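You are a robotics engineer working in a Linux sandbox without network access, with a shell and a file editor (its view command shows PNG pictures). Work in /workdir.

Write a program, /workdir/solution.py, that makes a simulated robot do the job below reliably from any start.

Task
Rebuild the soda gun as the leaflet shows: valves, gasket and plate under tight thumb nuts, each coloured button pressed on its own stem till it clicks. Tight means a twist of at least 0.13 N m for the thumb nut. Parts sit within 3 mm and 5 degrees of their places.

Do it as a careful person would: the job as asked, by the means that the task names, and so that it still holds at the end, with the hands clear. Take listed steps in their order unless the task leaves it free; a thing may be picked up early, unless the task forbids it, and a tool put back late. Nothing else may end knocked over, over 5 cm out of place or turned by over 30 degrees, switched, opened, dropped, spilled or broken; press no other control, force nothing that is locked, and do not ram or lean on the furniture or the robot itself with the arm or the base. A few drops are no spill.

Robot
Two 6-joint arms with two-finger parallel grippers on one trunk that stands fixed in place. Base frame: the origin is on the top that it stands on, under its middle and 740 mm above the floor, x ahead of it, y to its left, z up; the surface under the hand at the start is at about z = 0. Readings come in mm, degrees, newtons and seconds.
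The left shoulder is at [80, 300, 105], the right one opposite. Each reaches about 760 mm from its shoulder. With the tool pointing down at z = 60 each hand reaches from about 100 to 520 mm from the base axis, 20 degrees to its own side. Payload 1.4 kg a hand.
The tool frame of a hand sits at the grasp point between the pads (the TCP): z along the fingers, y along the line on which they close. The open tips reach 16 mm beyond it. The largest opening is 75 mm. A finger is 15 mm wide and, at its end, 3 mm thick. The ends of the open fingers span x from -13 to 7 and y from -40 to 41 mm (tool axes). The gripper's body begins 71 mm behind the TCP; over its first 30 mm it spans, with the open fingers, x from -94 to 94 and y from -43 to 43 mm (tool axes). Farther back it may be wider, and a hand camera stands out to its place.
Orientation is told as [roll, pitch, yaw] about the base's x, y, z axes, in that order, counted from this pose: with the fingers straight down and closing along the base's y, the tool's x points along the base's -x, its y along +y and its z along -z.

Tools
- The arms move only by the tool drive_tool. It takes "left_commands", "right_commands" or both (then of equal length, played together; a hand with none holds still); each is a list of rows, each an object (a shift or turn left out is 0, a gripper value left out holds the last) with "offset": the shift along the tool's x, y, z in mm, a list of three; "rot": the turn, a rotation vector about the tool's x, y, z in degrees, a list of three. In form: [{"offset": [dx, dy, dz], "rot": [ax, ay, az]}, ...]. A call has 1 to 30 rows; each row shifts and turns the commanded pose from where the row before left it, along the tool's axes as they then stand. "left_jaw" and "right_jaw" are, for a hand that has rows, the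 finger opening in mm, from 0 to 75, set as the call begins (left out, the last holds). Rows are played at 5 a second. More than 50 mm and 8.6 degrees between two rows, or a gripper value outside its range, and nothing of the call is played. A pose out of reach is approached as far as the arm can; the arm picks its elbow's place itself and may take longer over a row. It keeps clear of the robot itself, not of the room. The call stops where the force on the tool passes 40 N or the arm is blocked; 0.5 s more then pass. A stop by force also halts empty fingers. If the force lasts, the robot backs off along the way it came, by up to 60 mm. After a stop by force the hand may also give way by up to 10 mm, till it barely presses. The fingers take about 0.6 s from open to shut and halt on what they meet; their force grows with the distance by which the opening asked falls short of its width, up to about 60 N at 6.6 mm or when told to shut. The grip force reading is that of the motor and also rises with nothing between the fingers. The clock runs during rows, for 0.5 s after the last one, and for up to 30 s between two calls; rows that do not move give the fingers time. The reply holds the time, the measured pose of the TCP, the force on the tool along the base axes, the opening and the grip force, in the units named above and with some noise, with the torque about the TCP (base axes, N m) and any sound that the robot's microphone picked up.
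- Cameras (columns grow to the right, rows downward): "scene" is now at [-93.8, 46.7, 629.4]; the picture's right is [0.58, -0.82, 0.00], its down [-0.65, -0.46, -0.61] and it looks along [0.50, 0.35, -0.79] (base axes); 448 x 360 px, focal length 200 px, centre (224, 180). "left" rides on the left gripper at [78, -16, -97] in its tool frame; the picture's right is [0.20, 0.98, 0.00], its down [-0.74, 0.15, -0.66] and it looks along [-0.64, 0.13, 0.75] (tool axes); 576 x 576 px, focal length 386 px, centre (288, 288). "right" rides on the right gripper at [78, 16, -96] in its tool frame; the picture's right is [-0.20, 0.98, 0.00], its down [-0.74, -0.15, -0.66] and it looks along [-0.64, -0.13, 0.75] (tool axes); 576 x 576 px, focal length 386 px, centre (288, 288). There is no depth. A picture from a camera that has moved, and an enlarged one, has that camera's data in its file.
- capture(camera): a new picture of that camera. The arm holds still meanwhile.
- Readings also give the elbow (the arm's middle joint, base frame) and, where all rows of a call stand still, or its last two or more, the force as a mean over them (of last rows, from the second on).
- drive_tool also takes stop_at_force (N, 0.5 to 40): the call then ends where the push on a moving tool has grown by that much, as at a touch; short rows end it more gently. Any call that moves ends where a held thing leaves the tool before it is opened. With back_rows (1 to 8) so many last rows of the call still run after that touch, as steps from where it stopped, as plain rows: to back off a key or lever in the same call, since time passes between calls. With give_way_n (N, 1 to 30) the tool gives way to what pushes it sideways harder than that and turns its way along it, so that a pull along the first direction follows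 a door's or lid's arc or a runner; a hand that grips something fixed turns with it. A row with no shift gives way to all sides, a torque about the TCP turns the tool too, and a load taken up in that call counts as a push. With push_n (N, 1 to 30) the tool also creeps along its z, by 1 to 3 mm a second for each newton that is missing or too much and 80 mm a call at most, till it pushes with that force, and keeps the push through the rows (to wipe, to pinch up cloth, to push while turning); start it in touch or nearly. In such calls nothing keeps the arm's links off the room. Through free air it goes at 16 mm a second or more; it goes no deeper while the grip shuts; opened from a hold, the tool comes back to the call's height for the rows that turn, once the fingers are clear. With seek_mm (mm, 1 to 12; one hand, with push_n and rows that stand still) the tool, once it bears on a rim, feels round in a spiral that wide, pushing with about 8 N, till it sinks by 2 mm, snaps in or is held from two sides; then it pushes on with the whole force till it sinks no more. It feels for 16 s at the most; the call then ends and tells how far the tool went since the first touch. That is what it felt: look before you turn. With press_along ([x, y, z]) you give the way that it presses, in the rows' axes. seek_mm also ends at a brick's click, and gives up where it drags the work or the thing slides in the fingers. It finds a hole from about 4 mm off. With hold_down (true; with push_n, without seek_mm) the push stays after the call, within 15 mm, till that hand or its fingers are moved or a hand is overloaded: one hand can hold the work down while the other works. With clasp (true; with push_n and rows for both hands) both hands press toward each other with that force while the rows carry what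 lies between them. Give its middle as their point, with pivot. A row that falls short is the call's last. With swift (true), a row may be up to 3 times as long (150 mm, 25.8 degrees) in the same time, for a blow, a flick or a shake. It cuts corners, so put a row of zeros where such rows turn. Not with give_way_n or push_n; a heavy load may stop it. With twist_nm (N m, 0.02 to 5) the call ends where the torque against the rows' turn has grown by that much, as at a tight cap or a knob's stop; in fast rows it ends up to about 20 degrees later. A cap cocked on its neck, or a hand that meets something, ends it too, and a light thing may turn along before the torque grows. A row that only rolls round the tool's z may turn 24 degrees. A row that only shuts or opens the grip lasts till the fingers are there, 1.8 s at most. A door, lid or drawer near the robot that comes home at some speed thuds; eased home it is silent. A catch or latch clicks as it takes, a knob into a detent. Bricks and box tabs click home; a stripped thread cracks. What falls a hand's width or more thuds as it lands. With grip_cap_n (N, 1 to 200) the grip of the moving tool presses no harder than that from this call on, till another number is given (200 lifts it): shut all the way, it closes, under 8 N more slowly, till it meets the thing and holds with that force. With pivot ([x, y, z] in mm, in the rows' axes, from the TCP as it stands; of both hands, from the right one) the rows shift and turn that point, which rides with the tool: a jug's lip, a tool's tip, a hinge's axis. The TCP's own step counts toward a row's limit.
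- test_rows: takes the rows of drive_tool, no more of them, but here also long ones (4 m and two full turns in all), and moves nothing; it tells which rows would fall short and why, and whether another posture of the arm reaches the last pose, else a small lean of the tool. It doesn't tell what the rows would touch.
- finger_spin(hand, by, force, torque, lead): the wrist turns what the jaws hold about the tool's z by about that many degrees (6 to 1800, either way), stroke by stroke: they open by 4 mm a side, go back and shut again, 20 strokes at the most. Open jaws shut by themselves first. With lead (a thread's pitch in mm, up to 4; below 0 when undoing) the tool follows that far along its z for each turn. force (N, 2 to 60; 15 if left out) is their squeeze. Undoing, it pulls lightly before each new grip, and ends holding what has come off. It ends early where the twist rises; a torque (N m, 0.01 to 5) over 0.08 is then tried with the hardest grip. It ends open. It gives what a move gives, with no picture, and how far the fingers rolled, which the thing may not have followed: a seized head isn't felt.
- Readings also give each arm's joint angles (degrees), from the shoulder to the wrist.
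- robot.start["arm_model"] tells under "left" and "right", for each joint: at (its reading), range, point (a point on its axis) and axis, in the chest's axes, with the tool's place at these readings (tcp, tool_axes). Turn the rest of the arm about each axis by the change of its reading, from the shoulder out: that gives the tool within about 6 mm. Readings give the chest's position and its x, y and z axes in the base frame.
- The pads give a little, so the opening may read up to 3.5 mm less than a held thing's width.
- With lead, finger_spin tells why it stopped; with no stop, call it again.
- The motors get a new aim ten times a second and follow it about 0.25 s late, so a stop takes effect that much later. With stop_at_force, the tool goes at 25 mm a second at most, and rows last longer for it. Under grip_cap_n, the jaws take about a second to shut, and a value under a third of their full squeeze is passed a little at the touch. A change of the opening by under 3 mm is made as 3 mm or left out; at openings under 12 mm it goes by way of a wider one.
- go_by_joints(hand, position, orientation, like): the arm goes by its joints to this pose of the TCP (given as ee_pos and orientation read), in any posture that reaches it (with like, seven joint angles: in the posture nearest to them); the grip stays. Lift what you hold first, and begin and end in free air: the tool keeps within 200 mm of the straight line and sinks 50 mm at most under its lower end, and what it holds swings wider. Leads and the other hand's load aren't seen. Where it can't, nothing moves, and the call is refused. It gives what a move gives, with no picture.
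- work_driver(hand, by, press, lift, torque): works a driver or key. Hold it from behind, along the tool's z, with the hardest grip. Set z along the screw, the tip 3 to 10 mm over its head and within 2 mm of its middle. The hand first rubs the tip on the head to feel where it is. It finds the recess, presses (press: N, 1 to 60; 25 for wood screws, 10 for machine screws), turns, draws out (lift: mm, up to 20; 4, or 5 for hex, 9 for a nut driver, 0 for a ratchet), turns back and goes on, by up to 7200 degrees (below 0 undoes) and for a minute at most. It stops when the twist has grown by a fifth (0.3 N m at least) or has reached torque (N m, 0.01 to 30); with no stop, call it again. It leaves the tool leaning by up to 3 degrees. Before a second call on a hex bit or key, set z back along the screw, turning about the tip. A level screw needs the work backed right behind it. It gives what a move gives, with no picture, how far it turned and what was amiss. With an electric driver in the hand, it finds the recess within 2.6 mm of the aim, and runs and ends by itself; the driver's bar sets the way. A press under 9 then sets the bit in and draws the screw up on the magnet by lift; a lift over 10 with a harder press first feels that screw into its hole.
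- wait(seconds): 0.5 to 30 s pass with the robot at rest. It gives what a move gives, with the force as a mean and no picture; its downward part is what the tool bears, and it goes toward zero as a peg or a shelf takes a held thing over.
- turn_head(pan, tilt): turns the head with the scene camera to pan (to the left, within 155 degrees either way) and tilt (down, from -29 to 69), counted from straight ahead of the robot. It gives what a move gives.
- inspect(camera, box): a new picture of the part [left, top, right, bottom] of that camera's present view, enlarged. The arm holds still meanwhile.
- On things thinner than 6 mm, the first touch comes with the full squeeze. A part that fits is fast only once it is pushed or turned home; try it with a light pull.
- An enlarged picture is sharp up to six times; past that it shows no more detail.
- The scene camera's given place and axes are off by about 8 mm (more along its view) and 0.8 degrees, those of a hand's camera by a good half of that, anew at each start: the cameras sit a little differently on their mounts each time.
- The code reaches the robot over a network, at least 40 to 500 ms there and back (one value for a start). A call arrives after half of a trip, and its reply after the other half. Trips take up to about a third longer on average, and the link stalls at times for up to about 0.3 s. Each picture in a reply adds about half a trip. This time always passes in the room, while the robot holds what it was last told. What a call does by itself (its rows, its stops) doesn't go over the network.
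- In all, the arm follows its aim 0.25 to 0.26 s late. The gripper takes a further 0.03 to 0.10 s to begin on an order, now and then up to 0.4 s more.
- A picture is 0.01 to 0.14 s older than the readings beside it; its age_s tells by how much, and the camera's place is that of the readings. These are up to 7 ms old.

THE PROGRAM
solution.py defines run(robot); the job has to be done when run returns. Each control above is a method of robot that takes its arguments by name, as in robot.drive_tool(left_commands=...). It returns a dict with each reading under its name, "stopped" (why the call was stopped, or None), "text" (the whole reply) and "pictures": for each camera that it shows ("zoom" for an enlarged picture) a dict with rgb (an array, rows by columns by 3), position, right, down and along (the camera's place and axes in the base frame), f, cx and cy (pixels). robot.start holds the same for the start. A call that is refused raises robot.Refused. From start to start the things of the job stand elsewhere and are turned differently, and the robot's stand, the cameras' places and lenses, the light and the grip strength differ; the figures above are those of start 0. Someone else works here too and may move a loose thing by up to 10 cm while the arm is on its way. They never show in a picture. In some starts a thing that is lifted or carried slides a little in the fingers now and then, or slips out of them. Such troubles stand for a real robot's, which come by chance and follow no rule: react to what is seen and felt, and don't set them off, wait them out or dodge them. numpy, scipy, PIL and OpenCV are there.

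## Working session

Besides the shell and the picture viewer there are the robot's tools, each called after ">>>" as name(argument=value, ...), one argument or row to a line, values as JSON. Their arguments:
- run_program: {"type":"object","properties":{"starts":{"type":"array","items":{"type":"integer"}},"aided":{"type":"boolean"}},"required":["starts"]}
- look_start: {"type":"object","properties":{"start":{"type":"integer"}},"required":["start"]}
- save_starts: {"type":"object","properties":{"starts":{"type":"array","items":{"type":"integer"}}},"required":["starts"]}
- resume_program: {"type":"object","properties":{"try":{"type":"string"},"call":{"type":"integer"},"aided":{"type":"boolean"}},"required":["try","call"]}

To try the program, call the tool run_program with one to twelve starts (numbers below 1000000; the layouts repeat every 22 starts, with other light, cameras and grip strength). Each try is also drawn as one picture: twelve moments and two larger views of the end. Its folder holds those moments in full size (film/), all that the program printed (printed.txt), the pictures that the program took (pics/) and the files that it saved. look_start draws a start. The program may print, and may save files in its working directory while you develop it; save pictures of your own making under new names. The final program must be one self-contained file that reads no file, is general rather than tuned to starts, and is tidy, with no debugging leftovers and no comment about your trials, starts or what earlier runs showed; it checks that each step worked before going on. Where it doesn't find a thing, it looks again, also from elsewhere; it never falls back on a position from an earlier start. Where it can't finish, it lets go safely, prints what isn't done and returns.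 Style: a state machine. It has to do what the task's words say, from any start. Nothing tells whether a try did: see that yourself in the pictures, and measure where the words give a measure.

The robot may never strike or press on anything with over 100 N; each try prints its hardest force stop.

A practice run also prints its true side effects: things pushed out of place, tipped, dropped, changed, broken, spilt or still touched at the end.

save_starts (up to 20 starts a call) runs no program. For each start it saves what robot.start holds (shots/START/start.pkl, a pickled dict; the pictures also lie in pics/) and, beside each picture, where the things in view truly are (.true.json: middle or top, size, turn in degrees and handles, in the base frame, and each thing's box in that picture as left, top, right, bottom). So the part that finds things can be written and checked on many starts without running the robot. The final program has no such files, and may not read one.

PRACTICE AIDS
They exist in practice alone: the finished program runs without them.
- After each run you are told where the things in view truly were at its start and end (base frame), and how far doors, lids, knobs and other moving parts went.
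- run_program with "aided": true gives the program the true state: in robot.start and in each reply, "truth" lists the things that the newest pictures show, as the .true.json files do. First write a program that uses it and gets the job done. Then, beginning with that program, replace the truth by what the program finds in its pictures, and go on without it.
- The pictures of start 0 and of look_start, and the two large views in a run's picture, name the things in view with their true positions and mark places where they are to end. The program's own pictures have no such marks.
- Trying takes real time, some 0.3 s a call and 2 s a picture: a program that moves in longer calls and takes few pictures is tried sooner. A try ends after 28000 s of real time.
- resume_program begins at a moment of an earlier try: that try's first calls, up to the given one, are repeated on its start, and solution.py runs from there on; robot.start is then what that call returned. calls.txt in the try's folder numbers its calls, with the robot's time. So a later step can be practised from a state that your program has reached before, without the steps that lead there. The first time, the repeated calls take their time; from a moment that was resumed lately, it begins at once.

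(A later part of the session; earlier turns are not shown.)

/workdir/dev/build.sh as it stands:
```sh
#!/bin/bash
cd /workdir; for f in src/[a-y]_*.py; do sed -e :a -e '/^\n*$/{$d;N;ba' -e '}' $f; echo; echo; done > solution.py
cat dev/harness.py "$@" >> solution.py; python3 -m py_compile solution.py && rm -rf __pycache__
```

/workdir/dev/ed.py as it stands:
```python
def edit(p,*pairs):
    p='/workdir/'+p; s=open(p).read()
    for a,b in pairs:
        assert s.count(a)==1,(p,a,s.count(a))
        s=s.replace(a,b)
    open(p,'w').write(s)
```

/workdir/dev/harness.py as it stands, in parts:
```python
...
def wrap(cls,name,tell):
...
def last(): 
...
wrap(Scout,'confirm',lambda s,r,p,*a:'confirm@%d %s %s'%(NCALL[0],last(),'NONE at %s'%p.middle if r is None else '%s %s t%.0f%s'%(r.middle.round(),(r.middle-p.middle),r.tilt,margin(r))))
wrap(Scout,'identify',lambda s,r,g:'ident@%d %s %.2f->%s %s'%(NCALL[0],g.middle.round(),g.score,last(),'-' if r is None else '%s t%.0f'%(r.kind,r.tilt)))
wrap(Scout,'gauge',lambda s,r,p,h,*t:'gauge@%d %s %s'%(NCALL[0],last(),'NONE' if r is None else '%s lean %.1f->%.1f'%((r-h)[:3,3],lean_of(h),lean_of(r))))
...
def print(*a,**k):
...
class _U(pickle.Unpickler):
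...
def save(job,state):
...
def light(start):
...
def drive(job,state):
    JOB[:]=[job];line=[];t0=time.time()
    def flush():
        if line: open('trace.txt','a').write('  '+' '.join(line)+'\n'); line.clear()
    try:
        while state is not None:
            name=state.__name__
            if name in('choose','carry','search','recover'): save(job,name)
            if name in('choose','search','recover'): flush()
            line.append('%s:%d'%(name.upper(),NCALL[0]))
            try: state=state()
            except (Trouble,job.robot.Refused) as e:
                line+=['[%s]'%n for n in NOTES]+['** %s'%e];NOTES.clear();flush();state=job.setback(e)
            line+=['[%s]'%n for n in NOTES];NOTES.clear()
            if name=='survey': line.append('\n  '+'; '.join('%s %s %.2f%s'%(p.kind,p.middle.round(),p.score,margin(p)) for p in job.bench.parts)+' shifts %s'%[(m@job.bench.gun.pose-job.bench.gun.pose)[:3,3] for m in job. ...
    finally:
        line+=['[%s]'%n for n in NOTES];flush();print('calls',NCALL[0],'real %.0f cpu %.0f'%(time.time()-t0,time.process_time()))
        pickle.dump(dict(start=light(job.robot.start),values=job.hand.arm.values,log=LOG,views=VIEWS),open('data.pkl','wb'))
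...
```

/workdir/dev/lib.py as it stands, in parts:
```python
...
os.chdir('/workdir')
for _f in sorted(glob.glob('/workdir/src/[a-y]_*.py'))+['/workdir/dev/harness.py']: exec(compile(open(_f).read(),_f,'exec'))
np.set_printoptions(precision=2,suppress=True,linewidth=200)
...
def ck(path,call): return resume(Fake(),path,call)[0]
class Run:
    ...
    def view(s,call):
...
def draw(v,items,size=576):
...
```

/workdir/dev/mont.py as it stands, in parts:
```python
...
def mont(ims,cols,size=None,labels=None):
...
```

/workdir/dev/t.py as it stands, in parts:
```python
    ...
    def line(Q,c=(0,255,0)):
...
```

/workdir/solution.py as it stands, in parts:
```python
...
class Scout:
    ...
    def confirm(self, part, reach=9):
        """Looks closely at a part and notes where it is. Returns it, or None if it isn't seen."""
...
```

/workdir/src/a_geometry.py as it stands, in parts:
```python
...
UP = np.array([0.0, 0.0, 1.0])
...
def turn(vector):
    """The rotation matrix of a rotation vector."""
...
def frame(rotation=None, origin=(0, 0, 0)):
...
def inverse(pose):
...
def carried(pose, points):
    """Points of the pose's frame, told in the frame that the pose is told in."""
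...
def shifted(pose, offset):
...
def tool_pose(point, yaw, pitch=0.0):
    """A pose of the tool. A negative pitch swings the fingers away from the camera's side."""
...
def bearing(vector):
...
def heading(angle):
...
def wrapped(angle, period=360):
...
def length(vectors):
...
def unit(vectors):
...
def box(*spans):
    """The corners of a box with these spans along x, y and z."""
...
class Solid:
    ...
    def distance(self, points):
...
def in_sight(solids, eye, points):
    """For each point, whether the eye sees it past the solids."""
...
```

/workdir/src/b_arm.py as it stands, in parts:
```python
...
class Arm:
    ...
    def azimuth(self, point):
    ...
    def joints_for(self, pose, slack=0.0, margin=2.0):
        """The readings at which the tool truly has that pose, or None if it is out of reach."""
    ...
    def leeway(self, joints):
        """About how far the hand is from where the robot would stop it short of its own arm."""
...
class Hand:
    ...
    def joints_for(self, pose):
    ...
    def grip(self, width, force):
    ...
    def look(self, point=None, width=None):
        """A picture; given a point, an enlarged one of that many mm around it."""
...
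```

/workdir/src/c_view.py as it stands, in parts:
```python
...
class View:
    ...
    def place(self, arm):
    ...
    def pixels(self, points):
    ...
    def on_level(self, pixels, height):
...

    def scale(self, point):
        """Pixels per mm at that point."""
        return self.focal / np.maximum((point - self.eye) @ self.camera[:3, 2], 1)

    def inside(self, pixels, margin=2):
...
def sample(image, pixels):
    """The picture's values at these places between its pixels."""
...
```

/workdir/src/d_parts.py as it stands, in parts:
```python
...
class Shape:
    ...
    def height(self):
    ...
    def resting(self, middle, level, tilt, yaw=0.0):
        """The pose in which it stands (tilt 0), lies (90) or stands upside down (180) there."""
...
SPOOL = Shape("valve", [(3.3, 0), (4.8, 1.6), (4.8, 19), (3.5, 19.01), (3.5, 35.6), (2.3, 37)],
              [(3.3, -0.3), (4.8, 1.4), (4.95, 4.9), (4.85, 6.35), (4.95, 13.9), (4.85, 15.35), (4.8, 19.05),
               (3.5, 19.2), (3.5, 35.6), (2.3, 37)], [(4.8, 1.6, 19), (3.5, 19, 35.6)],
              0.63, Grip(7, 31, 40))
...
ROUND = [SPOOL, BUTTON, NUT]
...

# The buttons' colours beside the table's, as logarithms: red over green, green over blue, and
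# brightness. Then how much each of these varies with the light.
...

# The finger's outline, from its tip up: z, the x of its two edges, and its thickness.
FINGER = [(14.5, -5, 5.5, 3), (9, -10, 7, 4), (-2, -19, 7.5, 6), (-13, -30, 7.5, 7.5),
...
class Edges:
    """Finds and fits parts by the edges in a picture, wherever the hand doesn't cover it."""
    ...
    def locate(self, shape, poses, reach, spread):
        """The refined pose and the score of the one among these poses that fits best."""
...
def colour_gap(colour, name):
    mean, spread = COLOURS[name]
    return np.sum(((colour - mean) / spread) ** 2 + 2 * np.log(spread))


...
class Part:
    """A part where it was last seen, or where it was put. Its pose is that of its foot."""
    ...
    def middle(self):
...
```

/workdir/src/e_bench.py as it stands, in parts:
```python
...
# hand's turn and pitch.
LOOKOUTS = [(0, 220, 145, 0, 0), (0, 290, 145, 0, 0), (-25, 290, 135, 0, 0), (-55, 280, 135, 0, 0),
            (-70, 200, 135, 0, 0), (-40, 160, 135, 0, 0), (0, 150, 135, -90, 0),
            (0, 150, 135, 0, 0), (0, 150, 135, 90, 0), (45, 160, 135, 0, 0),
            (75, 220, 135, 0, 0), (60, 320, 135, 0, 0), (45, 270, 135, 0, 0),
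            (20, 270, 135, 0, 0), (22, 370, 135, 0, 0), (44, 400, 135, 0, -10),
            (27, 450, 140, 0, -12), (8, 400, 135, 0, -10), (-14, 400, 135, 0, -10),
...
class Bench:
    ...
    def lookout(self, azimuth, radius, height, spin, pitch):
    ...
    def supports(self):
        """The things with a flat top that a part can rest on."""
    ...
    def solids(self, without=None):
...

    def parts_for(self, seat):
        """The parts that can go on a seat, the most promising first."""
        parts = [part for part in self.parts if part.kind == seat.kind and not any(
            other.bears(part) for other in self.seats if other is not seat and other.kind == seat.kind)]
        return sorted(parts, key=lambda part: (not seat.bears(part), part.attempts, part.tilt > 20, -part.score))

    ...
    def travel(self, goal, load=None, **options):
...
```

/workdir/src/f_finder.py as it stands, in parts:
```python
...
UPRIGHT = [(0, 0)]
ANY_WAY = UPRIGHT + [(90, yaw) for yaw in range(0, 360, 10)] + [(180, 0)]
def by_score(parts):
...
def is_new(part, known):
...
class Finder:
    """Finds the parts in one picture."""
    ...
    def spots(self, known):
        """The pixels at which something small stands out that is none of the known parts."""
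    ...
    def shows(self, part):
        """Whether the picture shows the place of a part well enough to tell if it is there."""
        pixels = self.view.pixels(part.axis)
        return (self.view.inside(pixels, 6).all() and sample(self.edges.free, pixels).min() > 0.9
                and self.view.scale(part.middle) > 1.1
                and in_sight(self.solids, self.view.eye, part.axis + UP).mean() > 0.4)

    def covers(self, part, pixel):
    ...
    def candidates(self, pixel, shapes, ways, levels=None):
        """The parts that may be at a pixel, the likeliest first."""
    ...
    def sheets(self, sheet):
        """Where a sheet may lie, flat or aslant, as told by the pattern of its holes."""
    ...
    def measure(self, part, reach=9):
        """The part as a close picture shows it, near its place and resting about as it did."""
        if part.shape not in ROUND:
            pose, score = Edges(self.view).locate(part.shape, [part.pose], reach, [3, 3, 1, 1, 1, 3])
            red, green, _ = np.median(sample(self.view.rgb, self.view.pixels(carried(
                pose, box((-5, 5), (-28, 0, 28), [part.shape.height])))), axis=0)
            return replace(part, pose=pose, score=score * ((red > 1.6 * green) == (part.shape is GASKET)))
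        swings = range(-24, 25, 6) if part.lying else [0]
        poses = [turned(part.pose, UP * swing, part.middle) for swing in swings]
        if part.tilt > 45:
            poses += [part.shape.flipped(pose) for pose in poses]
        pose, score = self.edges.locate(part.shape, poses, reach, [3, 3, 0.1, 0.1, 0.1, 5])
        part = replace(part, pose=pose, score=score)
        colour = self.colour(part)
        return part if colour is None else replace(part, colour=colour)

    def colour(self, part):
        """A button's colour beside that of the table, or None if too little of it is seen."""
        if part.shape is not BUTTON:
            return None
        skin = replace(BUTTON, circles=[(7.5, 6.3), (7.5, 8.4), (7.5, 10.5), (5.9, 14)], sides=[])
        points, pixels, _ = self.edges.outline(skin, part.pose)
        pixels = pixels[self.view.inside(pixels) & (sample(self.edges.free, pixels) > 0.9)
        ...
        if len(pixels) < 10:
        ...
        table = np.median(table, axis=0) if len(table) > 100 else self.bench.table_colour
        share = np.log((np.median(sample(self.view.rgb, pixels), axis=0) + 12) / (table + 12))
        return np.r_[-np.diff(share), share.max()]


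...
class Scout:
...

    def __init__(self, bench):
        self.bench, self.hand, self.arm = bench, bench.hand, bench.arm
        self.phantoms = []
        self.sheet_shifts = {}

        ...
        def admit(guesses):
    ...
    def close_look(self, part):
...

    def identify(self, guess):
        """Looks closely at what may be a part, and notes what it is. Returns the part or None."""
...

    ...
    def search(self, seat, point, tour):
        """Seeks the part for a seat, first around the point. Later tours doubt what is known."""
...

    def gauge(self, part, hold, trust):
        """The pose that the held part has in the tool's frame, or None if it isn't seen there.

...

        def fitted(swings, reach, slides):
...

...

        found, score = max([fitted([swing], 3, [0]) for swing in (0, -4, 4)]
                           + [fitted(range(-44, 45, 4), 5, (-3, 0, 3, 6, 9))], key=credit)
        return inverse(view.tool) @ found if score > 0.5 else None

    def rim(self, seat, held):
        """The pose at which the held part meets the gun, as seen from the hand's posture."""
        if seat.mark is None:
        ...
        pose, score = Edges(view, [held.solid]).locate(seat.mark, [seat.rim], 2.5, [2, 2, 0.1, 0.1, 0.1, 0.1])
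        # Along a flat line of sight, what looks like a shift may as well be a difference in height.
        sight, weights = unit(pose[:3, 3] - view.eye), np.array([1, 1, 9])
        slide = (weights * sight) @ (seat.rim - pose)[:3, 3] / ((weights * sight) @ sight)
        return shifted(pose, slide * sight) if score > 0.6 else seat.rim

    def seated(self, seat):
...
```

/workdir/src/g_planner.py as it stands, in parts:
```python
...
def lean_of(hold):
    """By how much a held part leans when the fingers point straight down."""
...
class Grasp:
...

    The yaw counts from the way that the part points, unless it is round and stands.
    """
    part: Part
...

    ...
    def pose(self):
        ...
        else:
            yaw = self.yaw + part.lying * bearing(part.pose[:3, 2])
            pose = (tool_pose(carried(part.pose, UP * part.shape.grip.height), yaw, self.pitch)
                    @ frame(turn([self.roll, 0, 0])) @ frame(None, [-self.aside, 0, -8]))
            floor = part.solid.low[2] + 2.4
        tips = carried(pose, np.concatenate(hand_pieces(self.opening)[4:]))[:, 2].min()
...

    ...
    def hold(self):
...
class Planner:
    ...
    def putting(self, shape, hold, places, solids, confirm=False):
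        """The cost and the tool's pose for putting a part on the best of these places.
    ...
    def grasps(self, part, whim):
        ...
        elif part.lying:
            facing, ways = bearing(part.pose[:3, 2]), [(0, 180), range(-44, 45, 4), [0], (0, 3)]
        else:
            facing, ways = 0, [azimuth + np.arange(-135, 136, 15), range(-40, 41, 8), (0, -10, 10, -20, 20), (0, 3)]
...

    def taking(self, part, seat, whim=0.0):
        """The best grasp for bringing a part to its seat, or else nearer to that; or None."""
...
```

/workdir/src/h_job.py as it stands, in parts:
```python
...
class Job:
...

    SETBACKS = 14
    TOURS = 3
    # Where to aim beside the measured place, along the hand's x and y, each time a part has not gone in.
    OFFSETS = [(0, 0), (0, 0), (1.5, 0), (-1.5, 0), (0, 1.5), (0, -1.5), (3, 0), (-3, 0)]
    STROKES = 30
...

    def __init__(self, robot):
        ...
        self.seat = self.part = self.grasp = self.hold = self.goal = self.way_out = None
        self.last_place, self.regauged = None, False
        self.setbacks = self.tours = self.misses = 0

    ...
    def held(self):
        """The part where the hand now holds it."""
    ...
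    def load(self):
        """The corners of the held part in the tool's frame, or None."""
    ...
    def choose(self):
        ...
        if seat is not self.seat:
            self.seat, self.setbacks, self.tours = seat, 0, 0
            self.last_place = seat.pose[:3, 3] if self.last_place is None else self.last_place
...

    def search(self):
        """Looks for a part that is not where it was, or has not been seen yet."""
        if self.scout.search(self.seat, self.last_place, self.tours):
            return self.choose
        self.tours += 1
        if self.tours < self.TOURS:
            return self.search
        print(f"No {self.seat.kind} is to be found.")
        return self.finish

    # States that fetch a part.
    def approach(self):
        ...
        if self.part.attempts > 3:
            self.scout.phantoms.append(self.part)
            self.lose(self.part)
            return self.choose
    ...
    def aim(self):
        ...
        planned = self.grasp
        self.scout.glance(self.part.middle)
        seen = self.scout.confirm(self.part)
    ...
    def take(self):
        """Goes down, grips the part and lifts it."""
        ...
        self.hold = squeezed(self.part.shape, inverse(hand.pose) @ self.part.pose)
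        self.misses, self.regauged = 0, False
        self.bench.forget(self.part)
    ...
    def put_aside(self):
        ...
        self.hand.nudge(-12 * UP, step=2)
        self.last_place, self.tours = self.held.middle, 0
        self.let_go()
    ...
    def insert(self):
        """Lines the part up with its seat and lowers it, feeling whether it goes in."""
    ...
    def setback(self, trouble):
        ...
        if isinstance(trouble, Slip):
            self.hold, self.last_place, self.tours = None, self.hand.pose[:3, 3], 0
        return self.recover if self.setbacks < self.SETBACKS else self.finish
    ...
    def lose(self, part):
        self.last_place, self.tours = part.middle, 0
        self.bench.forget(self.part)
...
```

```bash
cd /workdir/dev; cat > /tmp/e.py <<'E'
from ed import edit
s=open('/workdir/src/d_parts.py').read()
old=s[s.index("# The buttons' colours beside"):s.index("# The finger's outline")]
edit('src/d_parts.py',
(old,'''# The buttons' hue, saturation and brightness beside the table, and how these vary with the light.
COLOURS = {"white": ((0, 0.02, 1.65), (200, 0.05, 0.3)), "yellow": ((49, 0.65, 1.6), (5, 0.17, 0.3)),
           "green": ((137, 0.55, 1.0), (15, 0.17, 0.25)), "brown": ((8, 0.28, 0.72), (20, 0.13, 0.13)),
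           "purple": ((269, 0.52, 1.17), (9, 0.12, 0.2)), "orange": ((24, 0.74, 1.6), (5, 0.15, 0.22)),
           "blue": ((222, 0.66, 1.35), (7, 0.14, 0.25)), "red": ((357, 0.62, 1.33), (6, 0.16, 0.2))}
TABLE_BLUE = np.array([0.7, 0.83, 1.0])

'''),
('''    mean, spread = COLOURS[name]
    return np.sum(((colour - mean) / spread) ** 2 + 2 * np.log(spread))''',
'''    """How ill a colour that is told as red, green and blue goes with a name."""
    mean, spread = COLOURS[name]
    gap = wrapped(cv2.cvtColor(np.float32([[colour]]), cv2.COLOR_RGB2HSV)[0, 0] - mean)
    return np.sum((gap / spread) ** 2 + 2 * np.log(spread))'''))

edit('src/f_finder.py',
('''        pose, score = self.edges.locate(part.shape, poses, reach, [3, 3, 0.1, 0.1, 0.1, 5])
''','''        pose, score = self.edges.locate(part.shape, poses, reach, [3, 3, 0.1, 0.1, 0.1, 5])
        if part.lying:
            # Much else has the straight sides of a lying part, or its circles, but seldom both.
            score = min(score, *(self.edges.search(replace(part.shape, **{edges: []}), pose, 0)[1] + 0.1
                                 for edges in ("sides", "circles")))
'''),
('''        """A button's colour beside that of the table, or None if too little of it is seen."""''',
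'''        """The colour of a button's bright side beside the table's, or None if too little is seen."""'''),
('''        share = np.log((np.median(sample(self.view.rgb, pixels), axis=0) + 12) / (table + 12))
        return np.r_[-np.diff(share), share.max()]
''','''        colours = sample(self.view.rgb, pixels)
        bright = colours[colours.sum(1) >= np.median(colours.sum(1))]
        return np.median(bright, axis=0) / table * TABLE_BLUE
'''),
('''    def __init__(self, bench):
        self.bench, self.hand, self.arm = bench, bench.hand, bench.arm
        self.phantoms = []
''','''    ROUNDS = 3

    def __init__(self, bench):
        self.bench, self.hand, self.arm = bench, bench.hand, bench.arm
        self.settled, self.round = [], None
'''))
s=open('/workdir/src/f_finder.py').read()
old=s[s.index("    def identify("):s.index("    def gauge(")]
edit('src/f_finder.py',(old,'''    def identify(self, guess, wanted):
        """Looks closely at what may be a part, and notes what it is. A part of another kind
        than the one wanted has to show beyond doubt."""
        finder, guesses = self.close_look(guess), [guess]
        if guess.shape in ROUND:
            guesses += finder.candidates(finder.view.pixels(guess.middle), ROUND, ANY_WAY)[:3]
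        sockets = [part for part in self.bench.sockets() if length(part.middle - guess.middle) < 20]
        parts = [finder.measure(part) for part in guesses] + [finder.measure(part, 2) for part in sockets]
        self.settled.append(guess)
        for part in by_score(filter(finder.in_the_open, parts))[:1]:
            least = 0.75 if part.kind == wanted else 0.88 if part.tilt < 45 else np.inf
            if part.score > least and not self.bench.fitted(part):
                self.bench.admit(part)
                self.settled.append(part)

    def glance(self, part):
        """Makes sure that nothing unknown stands near a part that the fingers are to take."""
        finder = Finder(self.bench, self.hand.look())
        for pixel in finder.spots(lambda: self.bench.parts):
            if length(finder.view.on_level(pixel, 10) - part.middle) < 70:
                for guess in finder.candidates(pixel, ROUND, UPRIGHT, [0, 3])[:1]:
                    if guess.score > 0.7 and is_new(guess, self.bench.parts):
                        self.identify(guess, part.kind)

    def tour(self, point):
        """The steps of a search: in each round, the lookouts from the point outward."""
        self.round = None
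        radius = np.clip(length((point - self.arm.foot)[:2]), 150, 440)
        places = [(self.arm.azimuth(point), radius, 135, spin, 0) for spin in (0, -85, 85)]
        places += sorted(LOOKOUTS, key=lambda place: length(self.arm.foot + heading(place[0]) * place[1] - point))
        return [(number, (azimuth, radius, height, np.clip(spin + 25 * number * (-1) ** number, -105, 105), pitch))
                for number in range(self.ROUNDS) for azimuth, radius, height, spin, pitch in places]

    def scan(self, seat, number, lookout):
        """Looks closely at each thing that may be the seat's part, till that is found.

        Each round after the first doubts all that is known of the loose parts.
        """
        bench, shape = self.bench, seat.shape
        if number != self.round:
            self.round = number
            self.settled = [part for part in bench.parts
                            if bench.fitted(part) or not (number or bench.surplus(part.kind))]
        bench.travel(bench.lookout(*lookout), left_jaw=4)
        finder = Finder(bench, self.hand.look())
        guesses = [Part(shape, part.pose, finder.edges.search(shape, part.pose, 2)[1])
                   for part in bench.sockets() if finder.shows(part)]
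        if shape in ROUND:
            for pixel in finder.spots(lambda: self.settled):
                guesses += filter(finder.in_the_open, finder.candidates(pixel, [shape], ANY_WAY)[:1])
        else:
            guesses += finder.sheets(shape)
        for guess in by_score(guesses):
            if guess.score > 0.55 - 0.08 * number and is_new(guess, self.settled) and not bench.parts_for(seat):
                self.identify(guess, seat.kind)

'''),
('''                and self.view.scale(part.middle) > 1.1
                and in_sight(self.solids, self.view.eye, part.axis + UP).mean() > 0.4)
''','''                and self.view.scale(part.middle) > 1.1 and self.in_the_open(part))

    def in_the_open(self, part):
        return part.shape not in ROUND or in_sight(self.solids, self.view.eye, part.axis + UP).mean() > 0.4
'''),
('''        found, score = max([fitted([swing], 3, [0]) for swing in (0, -4, 4)]
                           + [fitted(range(-44, 45, 4), 5, (-3, 0, 3, 6, 9))], key=credit)
        return inverse(view.tool) @ found if score > 0.5 else None
''','''        found, score = max([fitted([swing], 3, [0]) for swing in (0, -4, 4)]
                           + [fitted(range(-44, 45, 4), 5, (-3, 0, 3, 6, 9))], key=credit)
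        slide = view.depth_shift(carried(found, grip), carried(pose, grip))
        found = shifted(found, slide * min(0.75, 1.5 / max(length(slide), 0.1)))
        return inverse(view.tool) @ found if score > 0.5 else None
'''),
('''        # Along a flat line of sight, what looks like a shift may as well be a difference in height.
        sight, weights = unit(pose[:3, 3] - view.eye), np.array([1, 1, 9])
        slide = (weights * sight) @ (seat.rim - pose)[:3, 3] / ((weights * sight) @ sight)
        return shifted(pose, slide * sight) if score > 0.6 else seat.rim
''','''        slide = view.depth_shift(pose[:3, 3], seat.rim[:3, 3], weights=(1, 1, 9))
        return shifted(pose, slide) if score > 0.6 else seat.rim
'''))
edit('src/c_view.py',('''    def scale(self, point):''','''    def depth_shift(self, point, expected, weights=(1, 1, 1)):
        """The shift along the line of sight, of which a picture tells little, that brings a point
        nearest to where it was expected."""
        sight = unit(point - self.eye)
        return sight * ((sight * weights) @ (expected - point)) / ((sight * weights) @ sight)

    def scale(self, point):'''))
edit('src/e_bench.py',('''    def parts_for(self, seat):''','''    def surplus(self, kind):
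        """Whether more parts seem to be of that kind than the leaflet shows."""
        return sum(part.kind == kind for part in self.parts) > sum(seat.kind == kind for seat in self.seats)

    def parts_for(self, seat):'''))
edit('src/g_planner.py',
('''    The yaw counts from the way that the part points, unless it is round and stands.
''','''    The yaw counts from the way that the part points, and the hand goes aside along the part,
    unless that is round and stands.
'''),
('''            yaw = self.yaw + part.lying * bearing(part.pose[:3, 2])
            pose = (tool_pose(carried(part.pose, UP * part.shape.grip.height), yaw, self.pitch)
                    @ frame(turn([self.roll, 0, 0])) @ frame(None, [-self.aside, 0, -8]))
''','''            yaw, along = part.lying * bearing(part.pose[:3, 2]), part.lying * self.aside
            pose = (tool_pose(carried(part.pose, UP * (part.shape.grip.height - along)), yaw + self.yaw, self.pitch)
                    @ frame(turn([self.roll, 0, 0])) @ frame(None, [along - self.aside, 0, -8]))
'''),
('''            facing, ways = bearing(part.pose[:3, 2]), [(0, 180), range(-44, 45, 4), [0], (0, 3)]
''','''            asides = part.shape.grip.height * np.array([0, 0.1, 0.22, 0.42, 0.62])
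            facing, ways = bearing(part.pose[:3, 2]), [(0, 180), range(-44, 45, 4), (0, -12, 12), asides]
'''))
edit('src/h_job.py',
('''    TOURS = 3
''',''),
('''    # Where to aim beside the measured place, along the hand's x and y, each time a part has not gone in.
    OFFSETS = [(0, 0), (0, 0), (1.5, 0), (-1.5, 0), (0, 1.5), (0, -1.5), (3, 0), (-3, 0)]''',
'''    # Where to aim, ahead and to the left of the measured place, at first and after each miss.
    OFFSETS = [(-0.2, 0), (-1, 0), (0.5, 0), (-2, 0), (1.5, 0), (0, 1.5), (0, -1.5), (3, 0)]'''),
('''        self.last_place, self.regauged = None, False
        self.setbacks = self.tours = self.misses = 0''','''        self.last_place, self.tour, self.regauged = None, None, False
        self.setbacks = self.misses = 0'''),
('''            self.seat, self.setbacks, self.tours = seat, 0, 0''','''            self.seat, self.setbacks, self.tour = seat, 0, None'''),
('''        """Looks for a part that is not where it was, or has not been seen yet."""
        if self.scout.search(self.seat, self.last_place, self.tours):
            return self.choose
        self.tours += 1
        if self.tours < self.TOURS:
            return self.search
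        print(f"No {self.seat.kind} is to be found.")
        return self.finish
''','''        """Looks from one more place for a part that is not where it was, or has not been seen yet."""
        if self.tour is None:
            self.tour = self.scout.tour(self.last_place)
        if not self.tour:
            print(f"No {self.seat.kind} is to be found.")
            return self.finish
        self.scout.scan(self.seat, *self.tour.pop(0))
        return self.choose
'''),
('''            self.scout.phantoms.append(self.part)
''',''),
('''        self.scout.glance(self.part.middle)''','''        self.scout.glance(self.part)'''),
('''        self.misses, self.regauged = 0, False''','''        self.misses, self.regauged, self.tour = 0, False, None'''),
('''        self.last_place, self.tours = self.held.middle, 0''','''        self.last_place = self.held.middle'''),
('''            self.hold, self.last_place, self.tours = None, self.hand.pose[:3, 3], 0''','''            self.hold, self.last_place = None, self.hand.pose[:3, 3]'''),
('''        self.last_place, self.tours = part.middle, 0''','''        self.last_place = part.middle'''))
edit('dev/harness.py',
('''wrap(Scout,'identify',lambda s,r,g:'ident@%d %s %.2f->%s %s'%(NCALL[0],g.middle.round(),g.score,last(),'-' if r is None else '%s t%.0f'%(r.kind,r.tilt)))''',
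'''wrap(Scout,'identify',lambda s,r,g,w:'ident@%d %s %.2f->%s %s'%(NCALL[0],g.middle.round(),g.score,last(),'-' if s.settled[-1] is g else '%s t%.0f %.2f'%(s.settled[-1].kind,s.settled[-1].tilt,s.settled[-1].score)))'''),
('''            if name in('choose','carry','search','recover'): save(job,name)
            if name in('choose','search','recover'): flush()
            line.append('%s:%d'%(name.upper(),NCALL[0]))''',
'''            quiet=name in('choose','search') and getattr(job,'tour',None) and not job.bench.parts_for(job.seat)
            if name in('choose','carry','recover'): save(job,name)
            if name in('choose','recover') and not quiet: flush()
            if not quiet: line.append('%s:%d'%(name.upper(),NCALL[0]))'''))
E
PYTHONPATH=. python3 /tmp/e.py; cd ..; cat > /tmp/s.py <<'E'
import sys; sys.path.insert(0,'/workdir/dev')
from lib import *
R=pickle.load(open('/tmp/c1.pkl','rb'))+pickle.load(open('/tmp/c2.pkl','rb'))
def feat(r): return r['hi']/(r['ref'] if r['table'] is None else r['table'])*TABLE_BLUE
for k in('wide','ident','confirm','gauge'):
    X=[r for r in R if r['k']==k]; M=[]
    for r in X:
        g={n:colour_gap(feat(r),n) for n in COLOURS}; own=g.pop(r['name']); o=min(g,key=g.get); M.append(g[o]-own)
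        if M[-1]<(8 if k!='wide' else 3): print('  ',r['run'],r['call'],k,r['name'],'->',o,'%.1f'%M[-1],feat(r))
    print(k,len(X),'wrong',sum(m<0 for m in M),np.percentile(M,[1,5,50]))
E
python3 /tmp/s.py
```

```text
   030_start10 13 wide red -> brown 0.7 [1.08 0.8  0.86]
   030_start10 16 wide red -> brown 0.5 [1.06 0.76 0.82]
   030_start11 19 wide brown -> white -1.5 [0.63 0.58 0.65]
   030_start2 55 wide brown -> white -4.3 [0.7  0.67 0.71]
   030_start18 65 wide brown -> white -6.7 [0.69 0.65 0.71]
wide 709 wrong 3 [ 5.59 10.21 24.28]
   030_start11 658 ident yellow -> brown 7.4 [1.16 1.08 0.84]
ident 47 wrong 0 [11.47 19.14 27.7 ]
confirm 126 wrong 0 [12.66 14.85 25.24]
   030_start12 799 gauge red -> brown 1.9 [1.07 0.76 0.8 ]
   030_start16 617 gauge green -> white 0.3 [0.86 0.96 0.94]
gauge 124 wrong 0 [ 3.91 11.55 22.19]
```

```bash
cd /workdir; sed -i 's/(200, 0.05, 0.3))/(200, 0.05, 0.22))/' src/d_parts.py; cat > dev/t28.py <<'E'
import sys; sys.path.insert(0,'/workdir/dev')
from lib import *
np.set_printoptions(precision=1)
def show(job,p):
    t=time.time(); seat=job.seat; g=job.planner.taking(p,seat); print(p.middle,round(p.tilt),NOTES[-1],'%.0fs'%(time.time()-t))
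    if g is not None:
        c,pose=job.planner.putting(p.shape,g.hold,[(0,seat.pose,0)],job.bench.solids(without=p))
        print('   lean %.0f'%lean_of(g.hold),g.hold[:3,3],'seat cost',c,None if pose is None else (wrapped(bearing(pose[:3,1])-90).round(),pose[:3,2]),'leeway %.0f'%job.hand.arm.leeway(job.hand.arm.joints_for(g.pose)))
job=ck('030_start17',260); p=[p for p in job.bench.parts if p.lying][0]; show(job,p)
job=ck('030_start10',302); R=Run('030_start10')
T=[t for d in R.D['views'] for t in d['truth'] if 'spool' in t['name'] and t['tilt']>45]; print(len(T),T[0],sorted({d['call'] for d in R.D['views'] for t in d['truth'] if 'spool' in t['name'] and t['tilt']>45}))
for yaw in (T[0]['yaw']+90,T[0]['yaw']-90):
    p=Part(SPOOL,SPOOL.resting(np.array(T[0]['centre']),0,90,yaw)); show(job,p)
E
OMP_NUM_THREADS=1 python3 dev/t28.py
```

```text
[372.  230.8   4.8] 90 grasp y13 p-4 r0 a19 o19 10s
   lean 94 [12.1 -0.  11.6] seat cost inf None leeway 123
29 {'name': 'valve spool', 'centre': [114.0, 397.0, 5.0], 'size': [10.0, 10.0, 37.0], 'yaw': -48.0, 'tilt': 90, 'foot_top_z': [-1.0, 11.0]} [24, 25, 27, 29, 31, 33, 35, 37, 39, 41, 43, 45, 47, 49, 51, 54, 56, 58, 60, 62, 64, 66, 68, 71, 74, 322, 323, 324, 325]
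[114.  397.    4.8] 90 grasp y-19 p36 r0 a0 o19 5s
   lean 54 [21.7  0.  30.9] seat cost 4.285714285714286 (np.float64(-12.0), array([ 0.8, -0.2, -0.6])) leeway 10
[114.  397.    4.8] 90 grasp y-19 p28 r0 a13 sl o19 8s
   lean -118 [-18.5   0.    4.6] seat cost inf None leeway -3
```

```bash
cd /workdir; cat > dev/t29.py <<'E'
import sys; sys.path.insert(0,'/workdir/dev')
from lib import *
np.set_printoptions(precision=1)
name=sys.argv[1]; job=ck(name,int(sys.argv[2])); R=Run(name); at=np.array(eval(sys.argv[3])); sh=job.seat.shape; b=job.bench
ims=[];labs=[]
for d in R.D['views']:
    if d['focal']>450 or not eval(sys.argv[4],dict(c=d['call'])): continue
    v=R.view(d['call'])
    if not v.inside(v.pixels(at)) or v.scale(at)>20: continue
    F=Finder(b,v); px=v.pixels(at); out=[]
    for pixel in F.spots(lambda:b.parts):
        if length(pixel-px)<45:
            out+=[(p.middle.round(),round(p.tilt),round(p.score,2)) for p in F.candidates(pixel,[sh],ANY_WAY)[:1]]
    print(d['call'],px.round(),'scale %.1f'%v.scale(at),'free',sample(F.edges.free,px[None]),in_sight(F.solids,v.eye,at),out)
    ims.append(draw(v,[],400)); labs.append(str(d['call'])); cv2.circle(ims[-1],(px*400/576).astype(int).tolist(),25,(0,255,0),1)
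cv2.imwrite('/workdir/out/a.png',mont(ims[:8],4,None,labs[:8]))
E
OMP_NUM_THREADS=1 python3 dev/t29.py 030_start10 302 "[114,397,5]" "c<376"
```

```text
24 [401. 290.] scale 1.3 free [0.] [ True] [(array([116., 422.,   5.]), 90, 0.34)]
27 [386.  14.] scale 2.1 free [1.] [ True] [(array([115., 401.,   5.]), 90, 0.87), (array([115., 401.,   5.]), 90, 0.83)]
68 [514. 319.] scale 1.2 free [1.] [ True] [(array([113., 405.,   5.]), 90, 0.6), (array([135., 410.,   5.]), 90, 0.33)]
```

View /workdir/out/a.png

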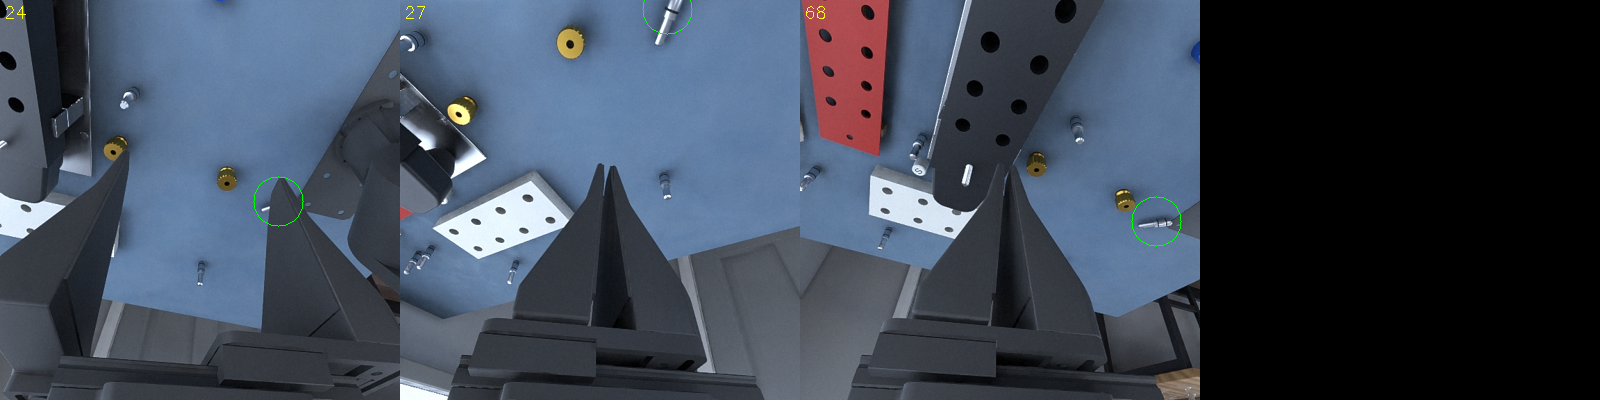

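```bash
cd /workdir; cat > dev/t30.py <<'E'
import sys; sys.path.insert(0,'/workdir/dev')
from lib import *
job=ck('030_start10',302); R=Run('030_start10'); b=job.bench; arm=b.arm
v0=R.view(27)
xs,ys=np.arange(0,640,6.),np.arange(-100,760,6.)
P=box(xs,ys,[7]); N=np.zeros(len(P)); solids=b.supports()+b.fixtures
extra=eval(sys.argv[1]) if len(sys.argv)>1 else []
for place in LOOKOUTS+extra:
    v=R.view(27); v.joints=arm.joints_for(b.lookout(*place)); v.slack=np.zeros(6); v.opening=4; v.place(arm)
    free=Edges(v).free; px=v.pixels(P)
    ok=v.inside(px,20)&(sample(cv2.erode(free.astype(np.uint8),np.ones((15,15))),px)>0.9)&(v.scale(P)>1.15)&(v.scale(P)<20)
    ok[ok]&=in_sight(solids,v.eye,P[ok]); N+=ok
inside=np.any([s.distance(P)<0 for s in solids],0)
pal=np.array([(0,0,255),(0,165,255),(0,255,255),(120,220,120),(40,160,40)],np.uint8)
im=pal[np.minimum(N,4).astype(int)]; im[inside]=90
im=cv2.resize(im.reshape(len(xs),len(ys),3)[::-1,::-1].copy(),None,fx=6,fy=6,interpolation=cv2.INTER_NEAREST)
for f in glob.glob('shots/*/pics/*.true.json')+glob.glob('runs/0[23]*/data.pkl')[:0]:
    J=json.load(open(f)); J=J if isinstance(J,list) else J.get('things',[])
    for t in J:
        if any(k in t['name'] for k in('spool','nut',' button')): cv2.circle(im,(int(757-t['centre'][1]),int(639-t['centre'][0])),2,(0,0,0),-1)
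cv2.imwrite('out/a.png',im)
E
OMP_NUM_THREADS=1 python3 dev/t30.py
```

```text
(no output)
```

View /workdir/out/a.png

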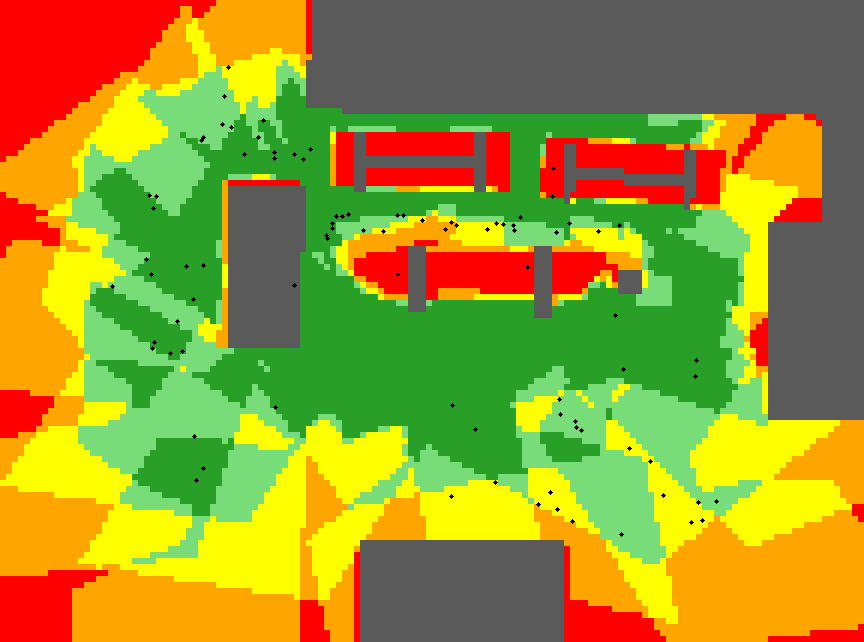

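```bash
cd /workdir; OMP_NUM_THREADS=1 python3 dev/t30.py "[(28,150,135,90,0),(-28,150,135,-90,0)]"
```

```text
(no output)
```

View /workdir/out/a.png

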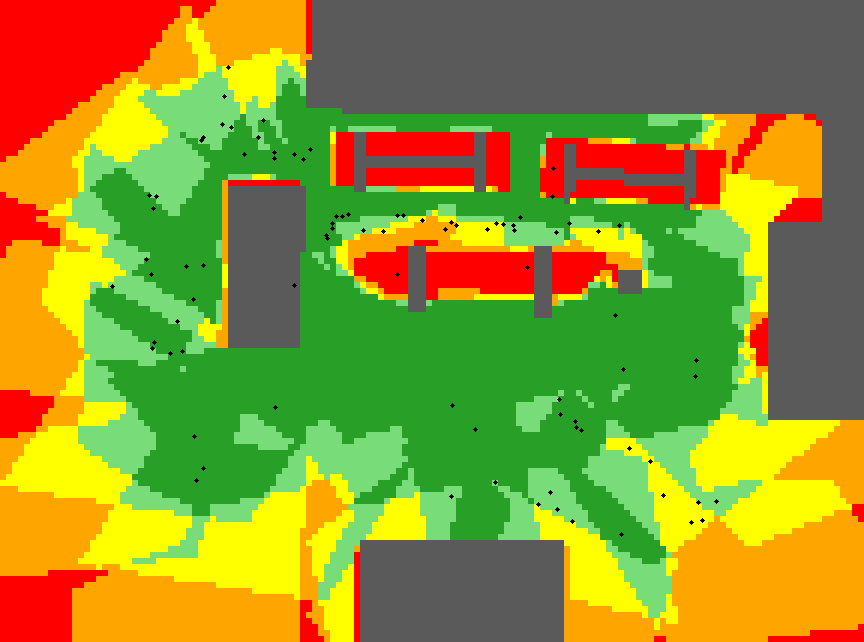

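```bash
cd /workdir/dev; cat > /tmp/e.py <<'E'
from ed import edit
s=open('/workdir/src/e_bench.py').read()
old=s[s.index("LOOKOUTS = ["):s.index("HOME = ")]
L=eval(old[10:])
L.insert(L.index((0,150,135,-90,0)),(-28,150,135,-90,0)); L.insert(L.index((0,150,135,90,0))+1,(28,150,135,90,0))
rows=[', '.join(map(str,L[i:i+4])) for i in range(0,len(L),4)]
edit('src/e_bench.py',(old,'LOOKOUTS = ['+',\n            '.join(rows)+']\n'))
E
PYTHONPATH=. python3 /tmp/e.py; ./build.sh; cd ..; sed -n 3,14p src/e_bench.py; python3 -m pyflakes solution.py 2>&1 | head; cat > /tmp/s.py <<'E'
import sys; sys.path.insert(0,'/workdir/dev')
from lib import *
# dry run of the new scan / glance / gauge / rim on stored pictures
job=ck('030_start17',253); R=Run('030_start17'); s=job.scout; s.settled=[]; s.round=None
seq=iter([255,256]+[256]*20)
job.bench.travel=lambda *a,**k:None
def look(*a,**k):
    v=R.view(next(seq)); VIEWS.append(v.__dict__); return v
job.hand.look=look
t=s.tour(job.last_place); print(len(t),t[:2]); s.scan(job.seat,*t[0]); print(NOTES)
seq=iter([259,260,260,260]); p=Part(SPOOL,SPOOL.resting(np.array([372,230,5]),0,90,0)); s.glance(p); print(s.confirm(p).score)
job=ck('030_start12',81); R=Run('030_start12'); job.hand.look=look; seq=iter([84,85]); job.scout.gauge(job.part,job.hold,0.01); job.scout.rim(job.seat,job.held); print(NOTES[-2:])
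E
OMP_NUM_THREADS=1 python3 /tmp/s.py
```

```text
# Places to look over the table from: azimuth and radius from the arm's foot, height, and the
# hand's turn and pitch.
LOOKOUTS = [(0, 220, 145, 0, 0), (0, 290, 145, 0, 0), (-25, 290, 135, 0, 0), (-55, 280, 135, 0, 0),
            (-70, 200, 135, 0, 0), (-40, 160, 135, 0, 0), (-28, 150, 135, -90, 0), (0, 150, 135, -90, 0),
            (0, 150, 135, 0, 0), (0, 150, 135, 90, 0), (28, 150, 135, 90, 0), (45, 160, 135, 0, 0),
            (75, 220, 135, 0, 0), (60, 320, 135, 0, 0), (45, 270, 135, 0, 0), (20, 270, 135, 0, 0),
            (22, 370, 135, 0, 0), (44, 400, 135, 0, -10), (27, 450, 140, 0, -12), (8, 400, 135, 0, -10),
            (-14, 400, 135, 0, -10), (-34, 400, 135, 0, -10), (-15, 370, 135, -80, 0), (15, 370, 135, -90, 0),
            (-8, 370, 135, 90, 0), (-5, 320, 215, 0, -20)]
HOME = (0, 190, 150, 0, 0)

# The gun in its cradle, from the table under the middle of its bores. Its head points along y.
python3.13: No module named pyflakes
87 [(0, (np.float64(5.0727449886391405), np.float64(265.878426659041), 135, np.int64(0), 0)), (0, (np.float64(5.0727449886391405), np.float64(265.878426659041), 135, np.int64(-85), 0))]
['ident@78 [372. 230.   5.] 0.87->0.89 -', 'ident@78 [370. 525.  23.] 0.62->0.89 -', 'ident@78 [289. 414.   8.] 0.61->0.89 -', 'ident@78 [414. 521.  23.] 0.60->0.89 -', 'ident@78 [362. 528.  23.] 0.57->0.89 -', 'ident@78 [315. 492.  23.] 0.57->0.89 -', 'ident@78 [391. 316.  33.] 0.56->0.89 -', 'ident@78 [411. 481.  23.] 0.56->0.89 -', 'ident@78 [368. 486.  23.] 0.56->0.89 -', 'ident@78 [406. 524.  23.] 0.55->0.89 -']
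1.0255729046124273
['gauge@71 0.83 [ 0.12 -0.35 -0.46] lean 0.0->0.3', 'rim@71 1.10 [ 0.29 -0.1   0.02]']
```

```bash
cd /workdir/dev; cat > /tmp/e.py <<'E'
from ed import edit
edit('src/f_finder.py',
('''        parts = [finder.measure(part) for part in guesses] + [finder.measure(part, 2) for part in sockets]
        self.settled.append(guess)
        for part in by_score(filter(finder.in_the_open, parts))[:1]:
            least = 0.75 if part.kind == wanted else 0.88 if part.tilt < 45 else np.inf
            if part.score > least and not self.bench.fitted(part):
                self.bench.admit(part)
                self.settled.append(part)
''','''        parts = by_score([finder.measure(part) for part in guesses] + [finder.measure(part, 2) for part in sockets])
        part = next(filter(finder.in_the_open, parts), None)
        if part and not self.bench.fitted(part) and part.score > (
                0.75 if part.kind == wanted else 0.88 if part.tilt < 45 else np.inf):
            self.bench.admit(part)
            self.settled += [guess, part]
        elif parts[0].score < 0.55:
            self.settled.append(guess)
'''),
('''        """Looks closely at what may be a part, and notes what it is. A part of another kind
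        than the one wanted has to show beyond doubt."""''','''        """Looks closely at what may be a part, and notes what it is.

        A part of another kind than the wanted one has to show beyond doubt.
        """'''))
edit('dev/harness.py',("'-' if s.settled[-1] is g else","'-' if len(s.settled)<2 or s.settled[-2] is not g else"))
E
PYTHONPATH=. python3 /tmp/e.py; ./build.sh; cd ..; OMP_NUM_THREADS=1 python3 /tmp/s.py | cut -c1-300
```

```text
87 [(0, (np.float64(5.0727449886391405), np.float64(265.878426659041), 135, np.int64(0), 0)), (0, (np.float64(5.0727449886391405), np.float64(265.878426659041), 135, np.int64(-85), 0))]
['ident@78 [372. 230.   5.] 0.87->0.89 -', 'ident@78 [370. 525.  23.] 0.62->0.89 -', 'ident@78 [289. 414.   8.] 0.61->0.89 -', 'ident@78 [414. 521.  23.] 0.60->0.89 -', 'ident@78 [362. 528.  23.] 0.57->0.89 -', 'ident@78 [315. 492.  23.] 0.57->0.89 -', 'ident@78 [391. 316.  33.] 0.56->0.89 -', 'iden
1.0255729046124273
['gauge@71 0.83 [ 0.12 -0.35 -0.46] lean 0.0->0.3', 'rim@71 1.10 [ 0.29 -0.1   0.02]']
```

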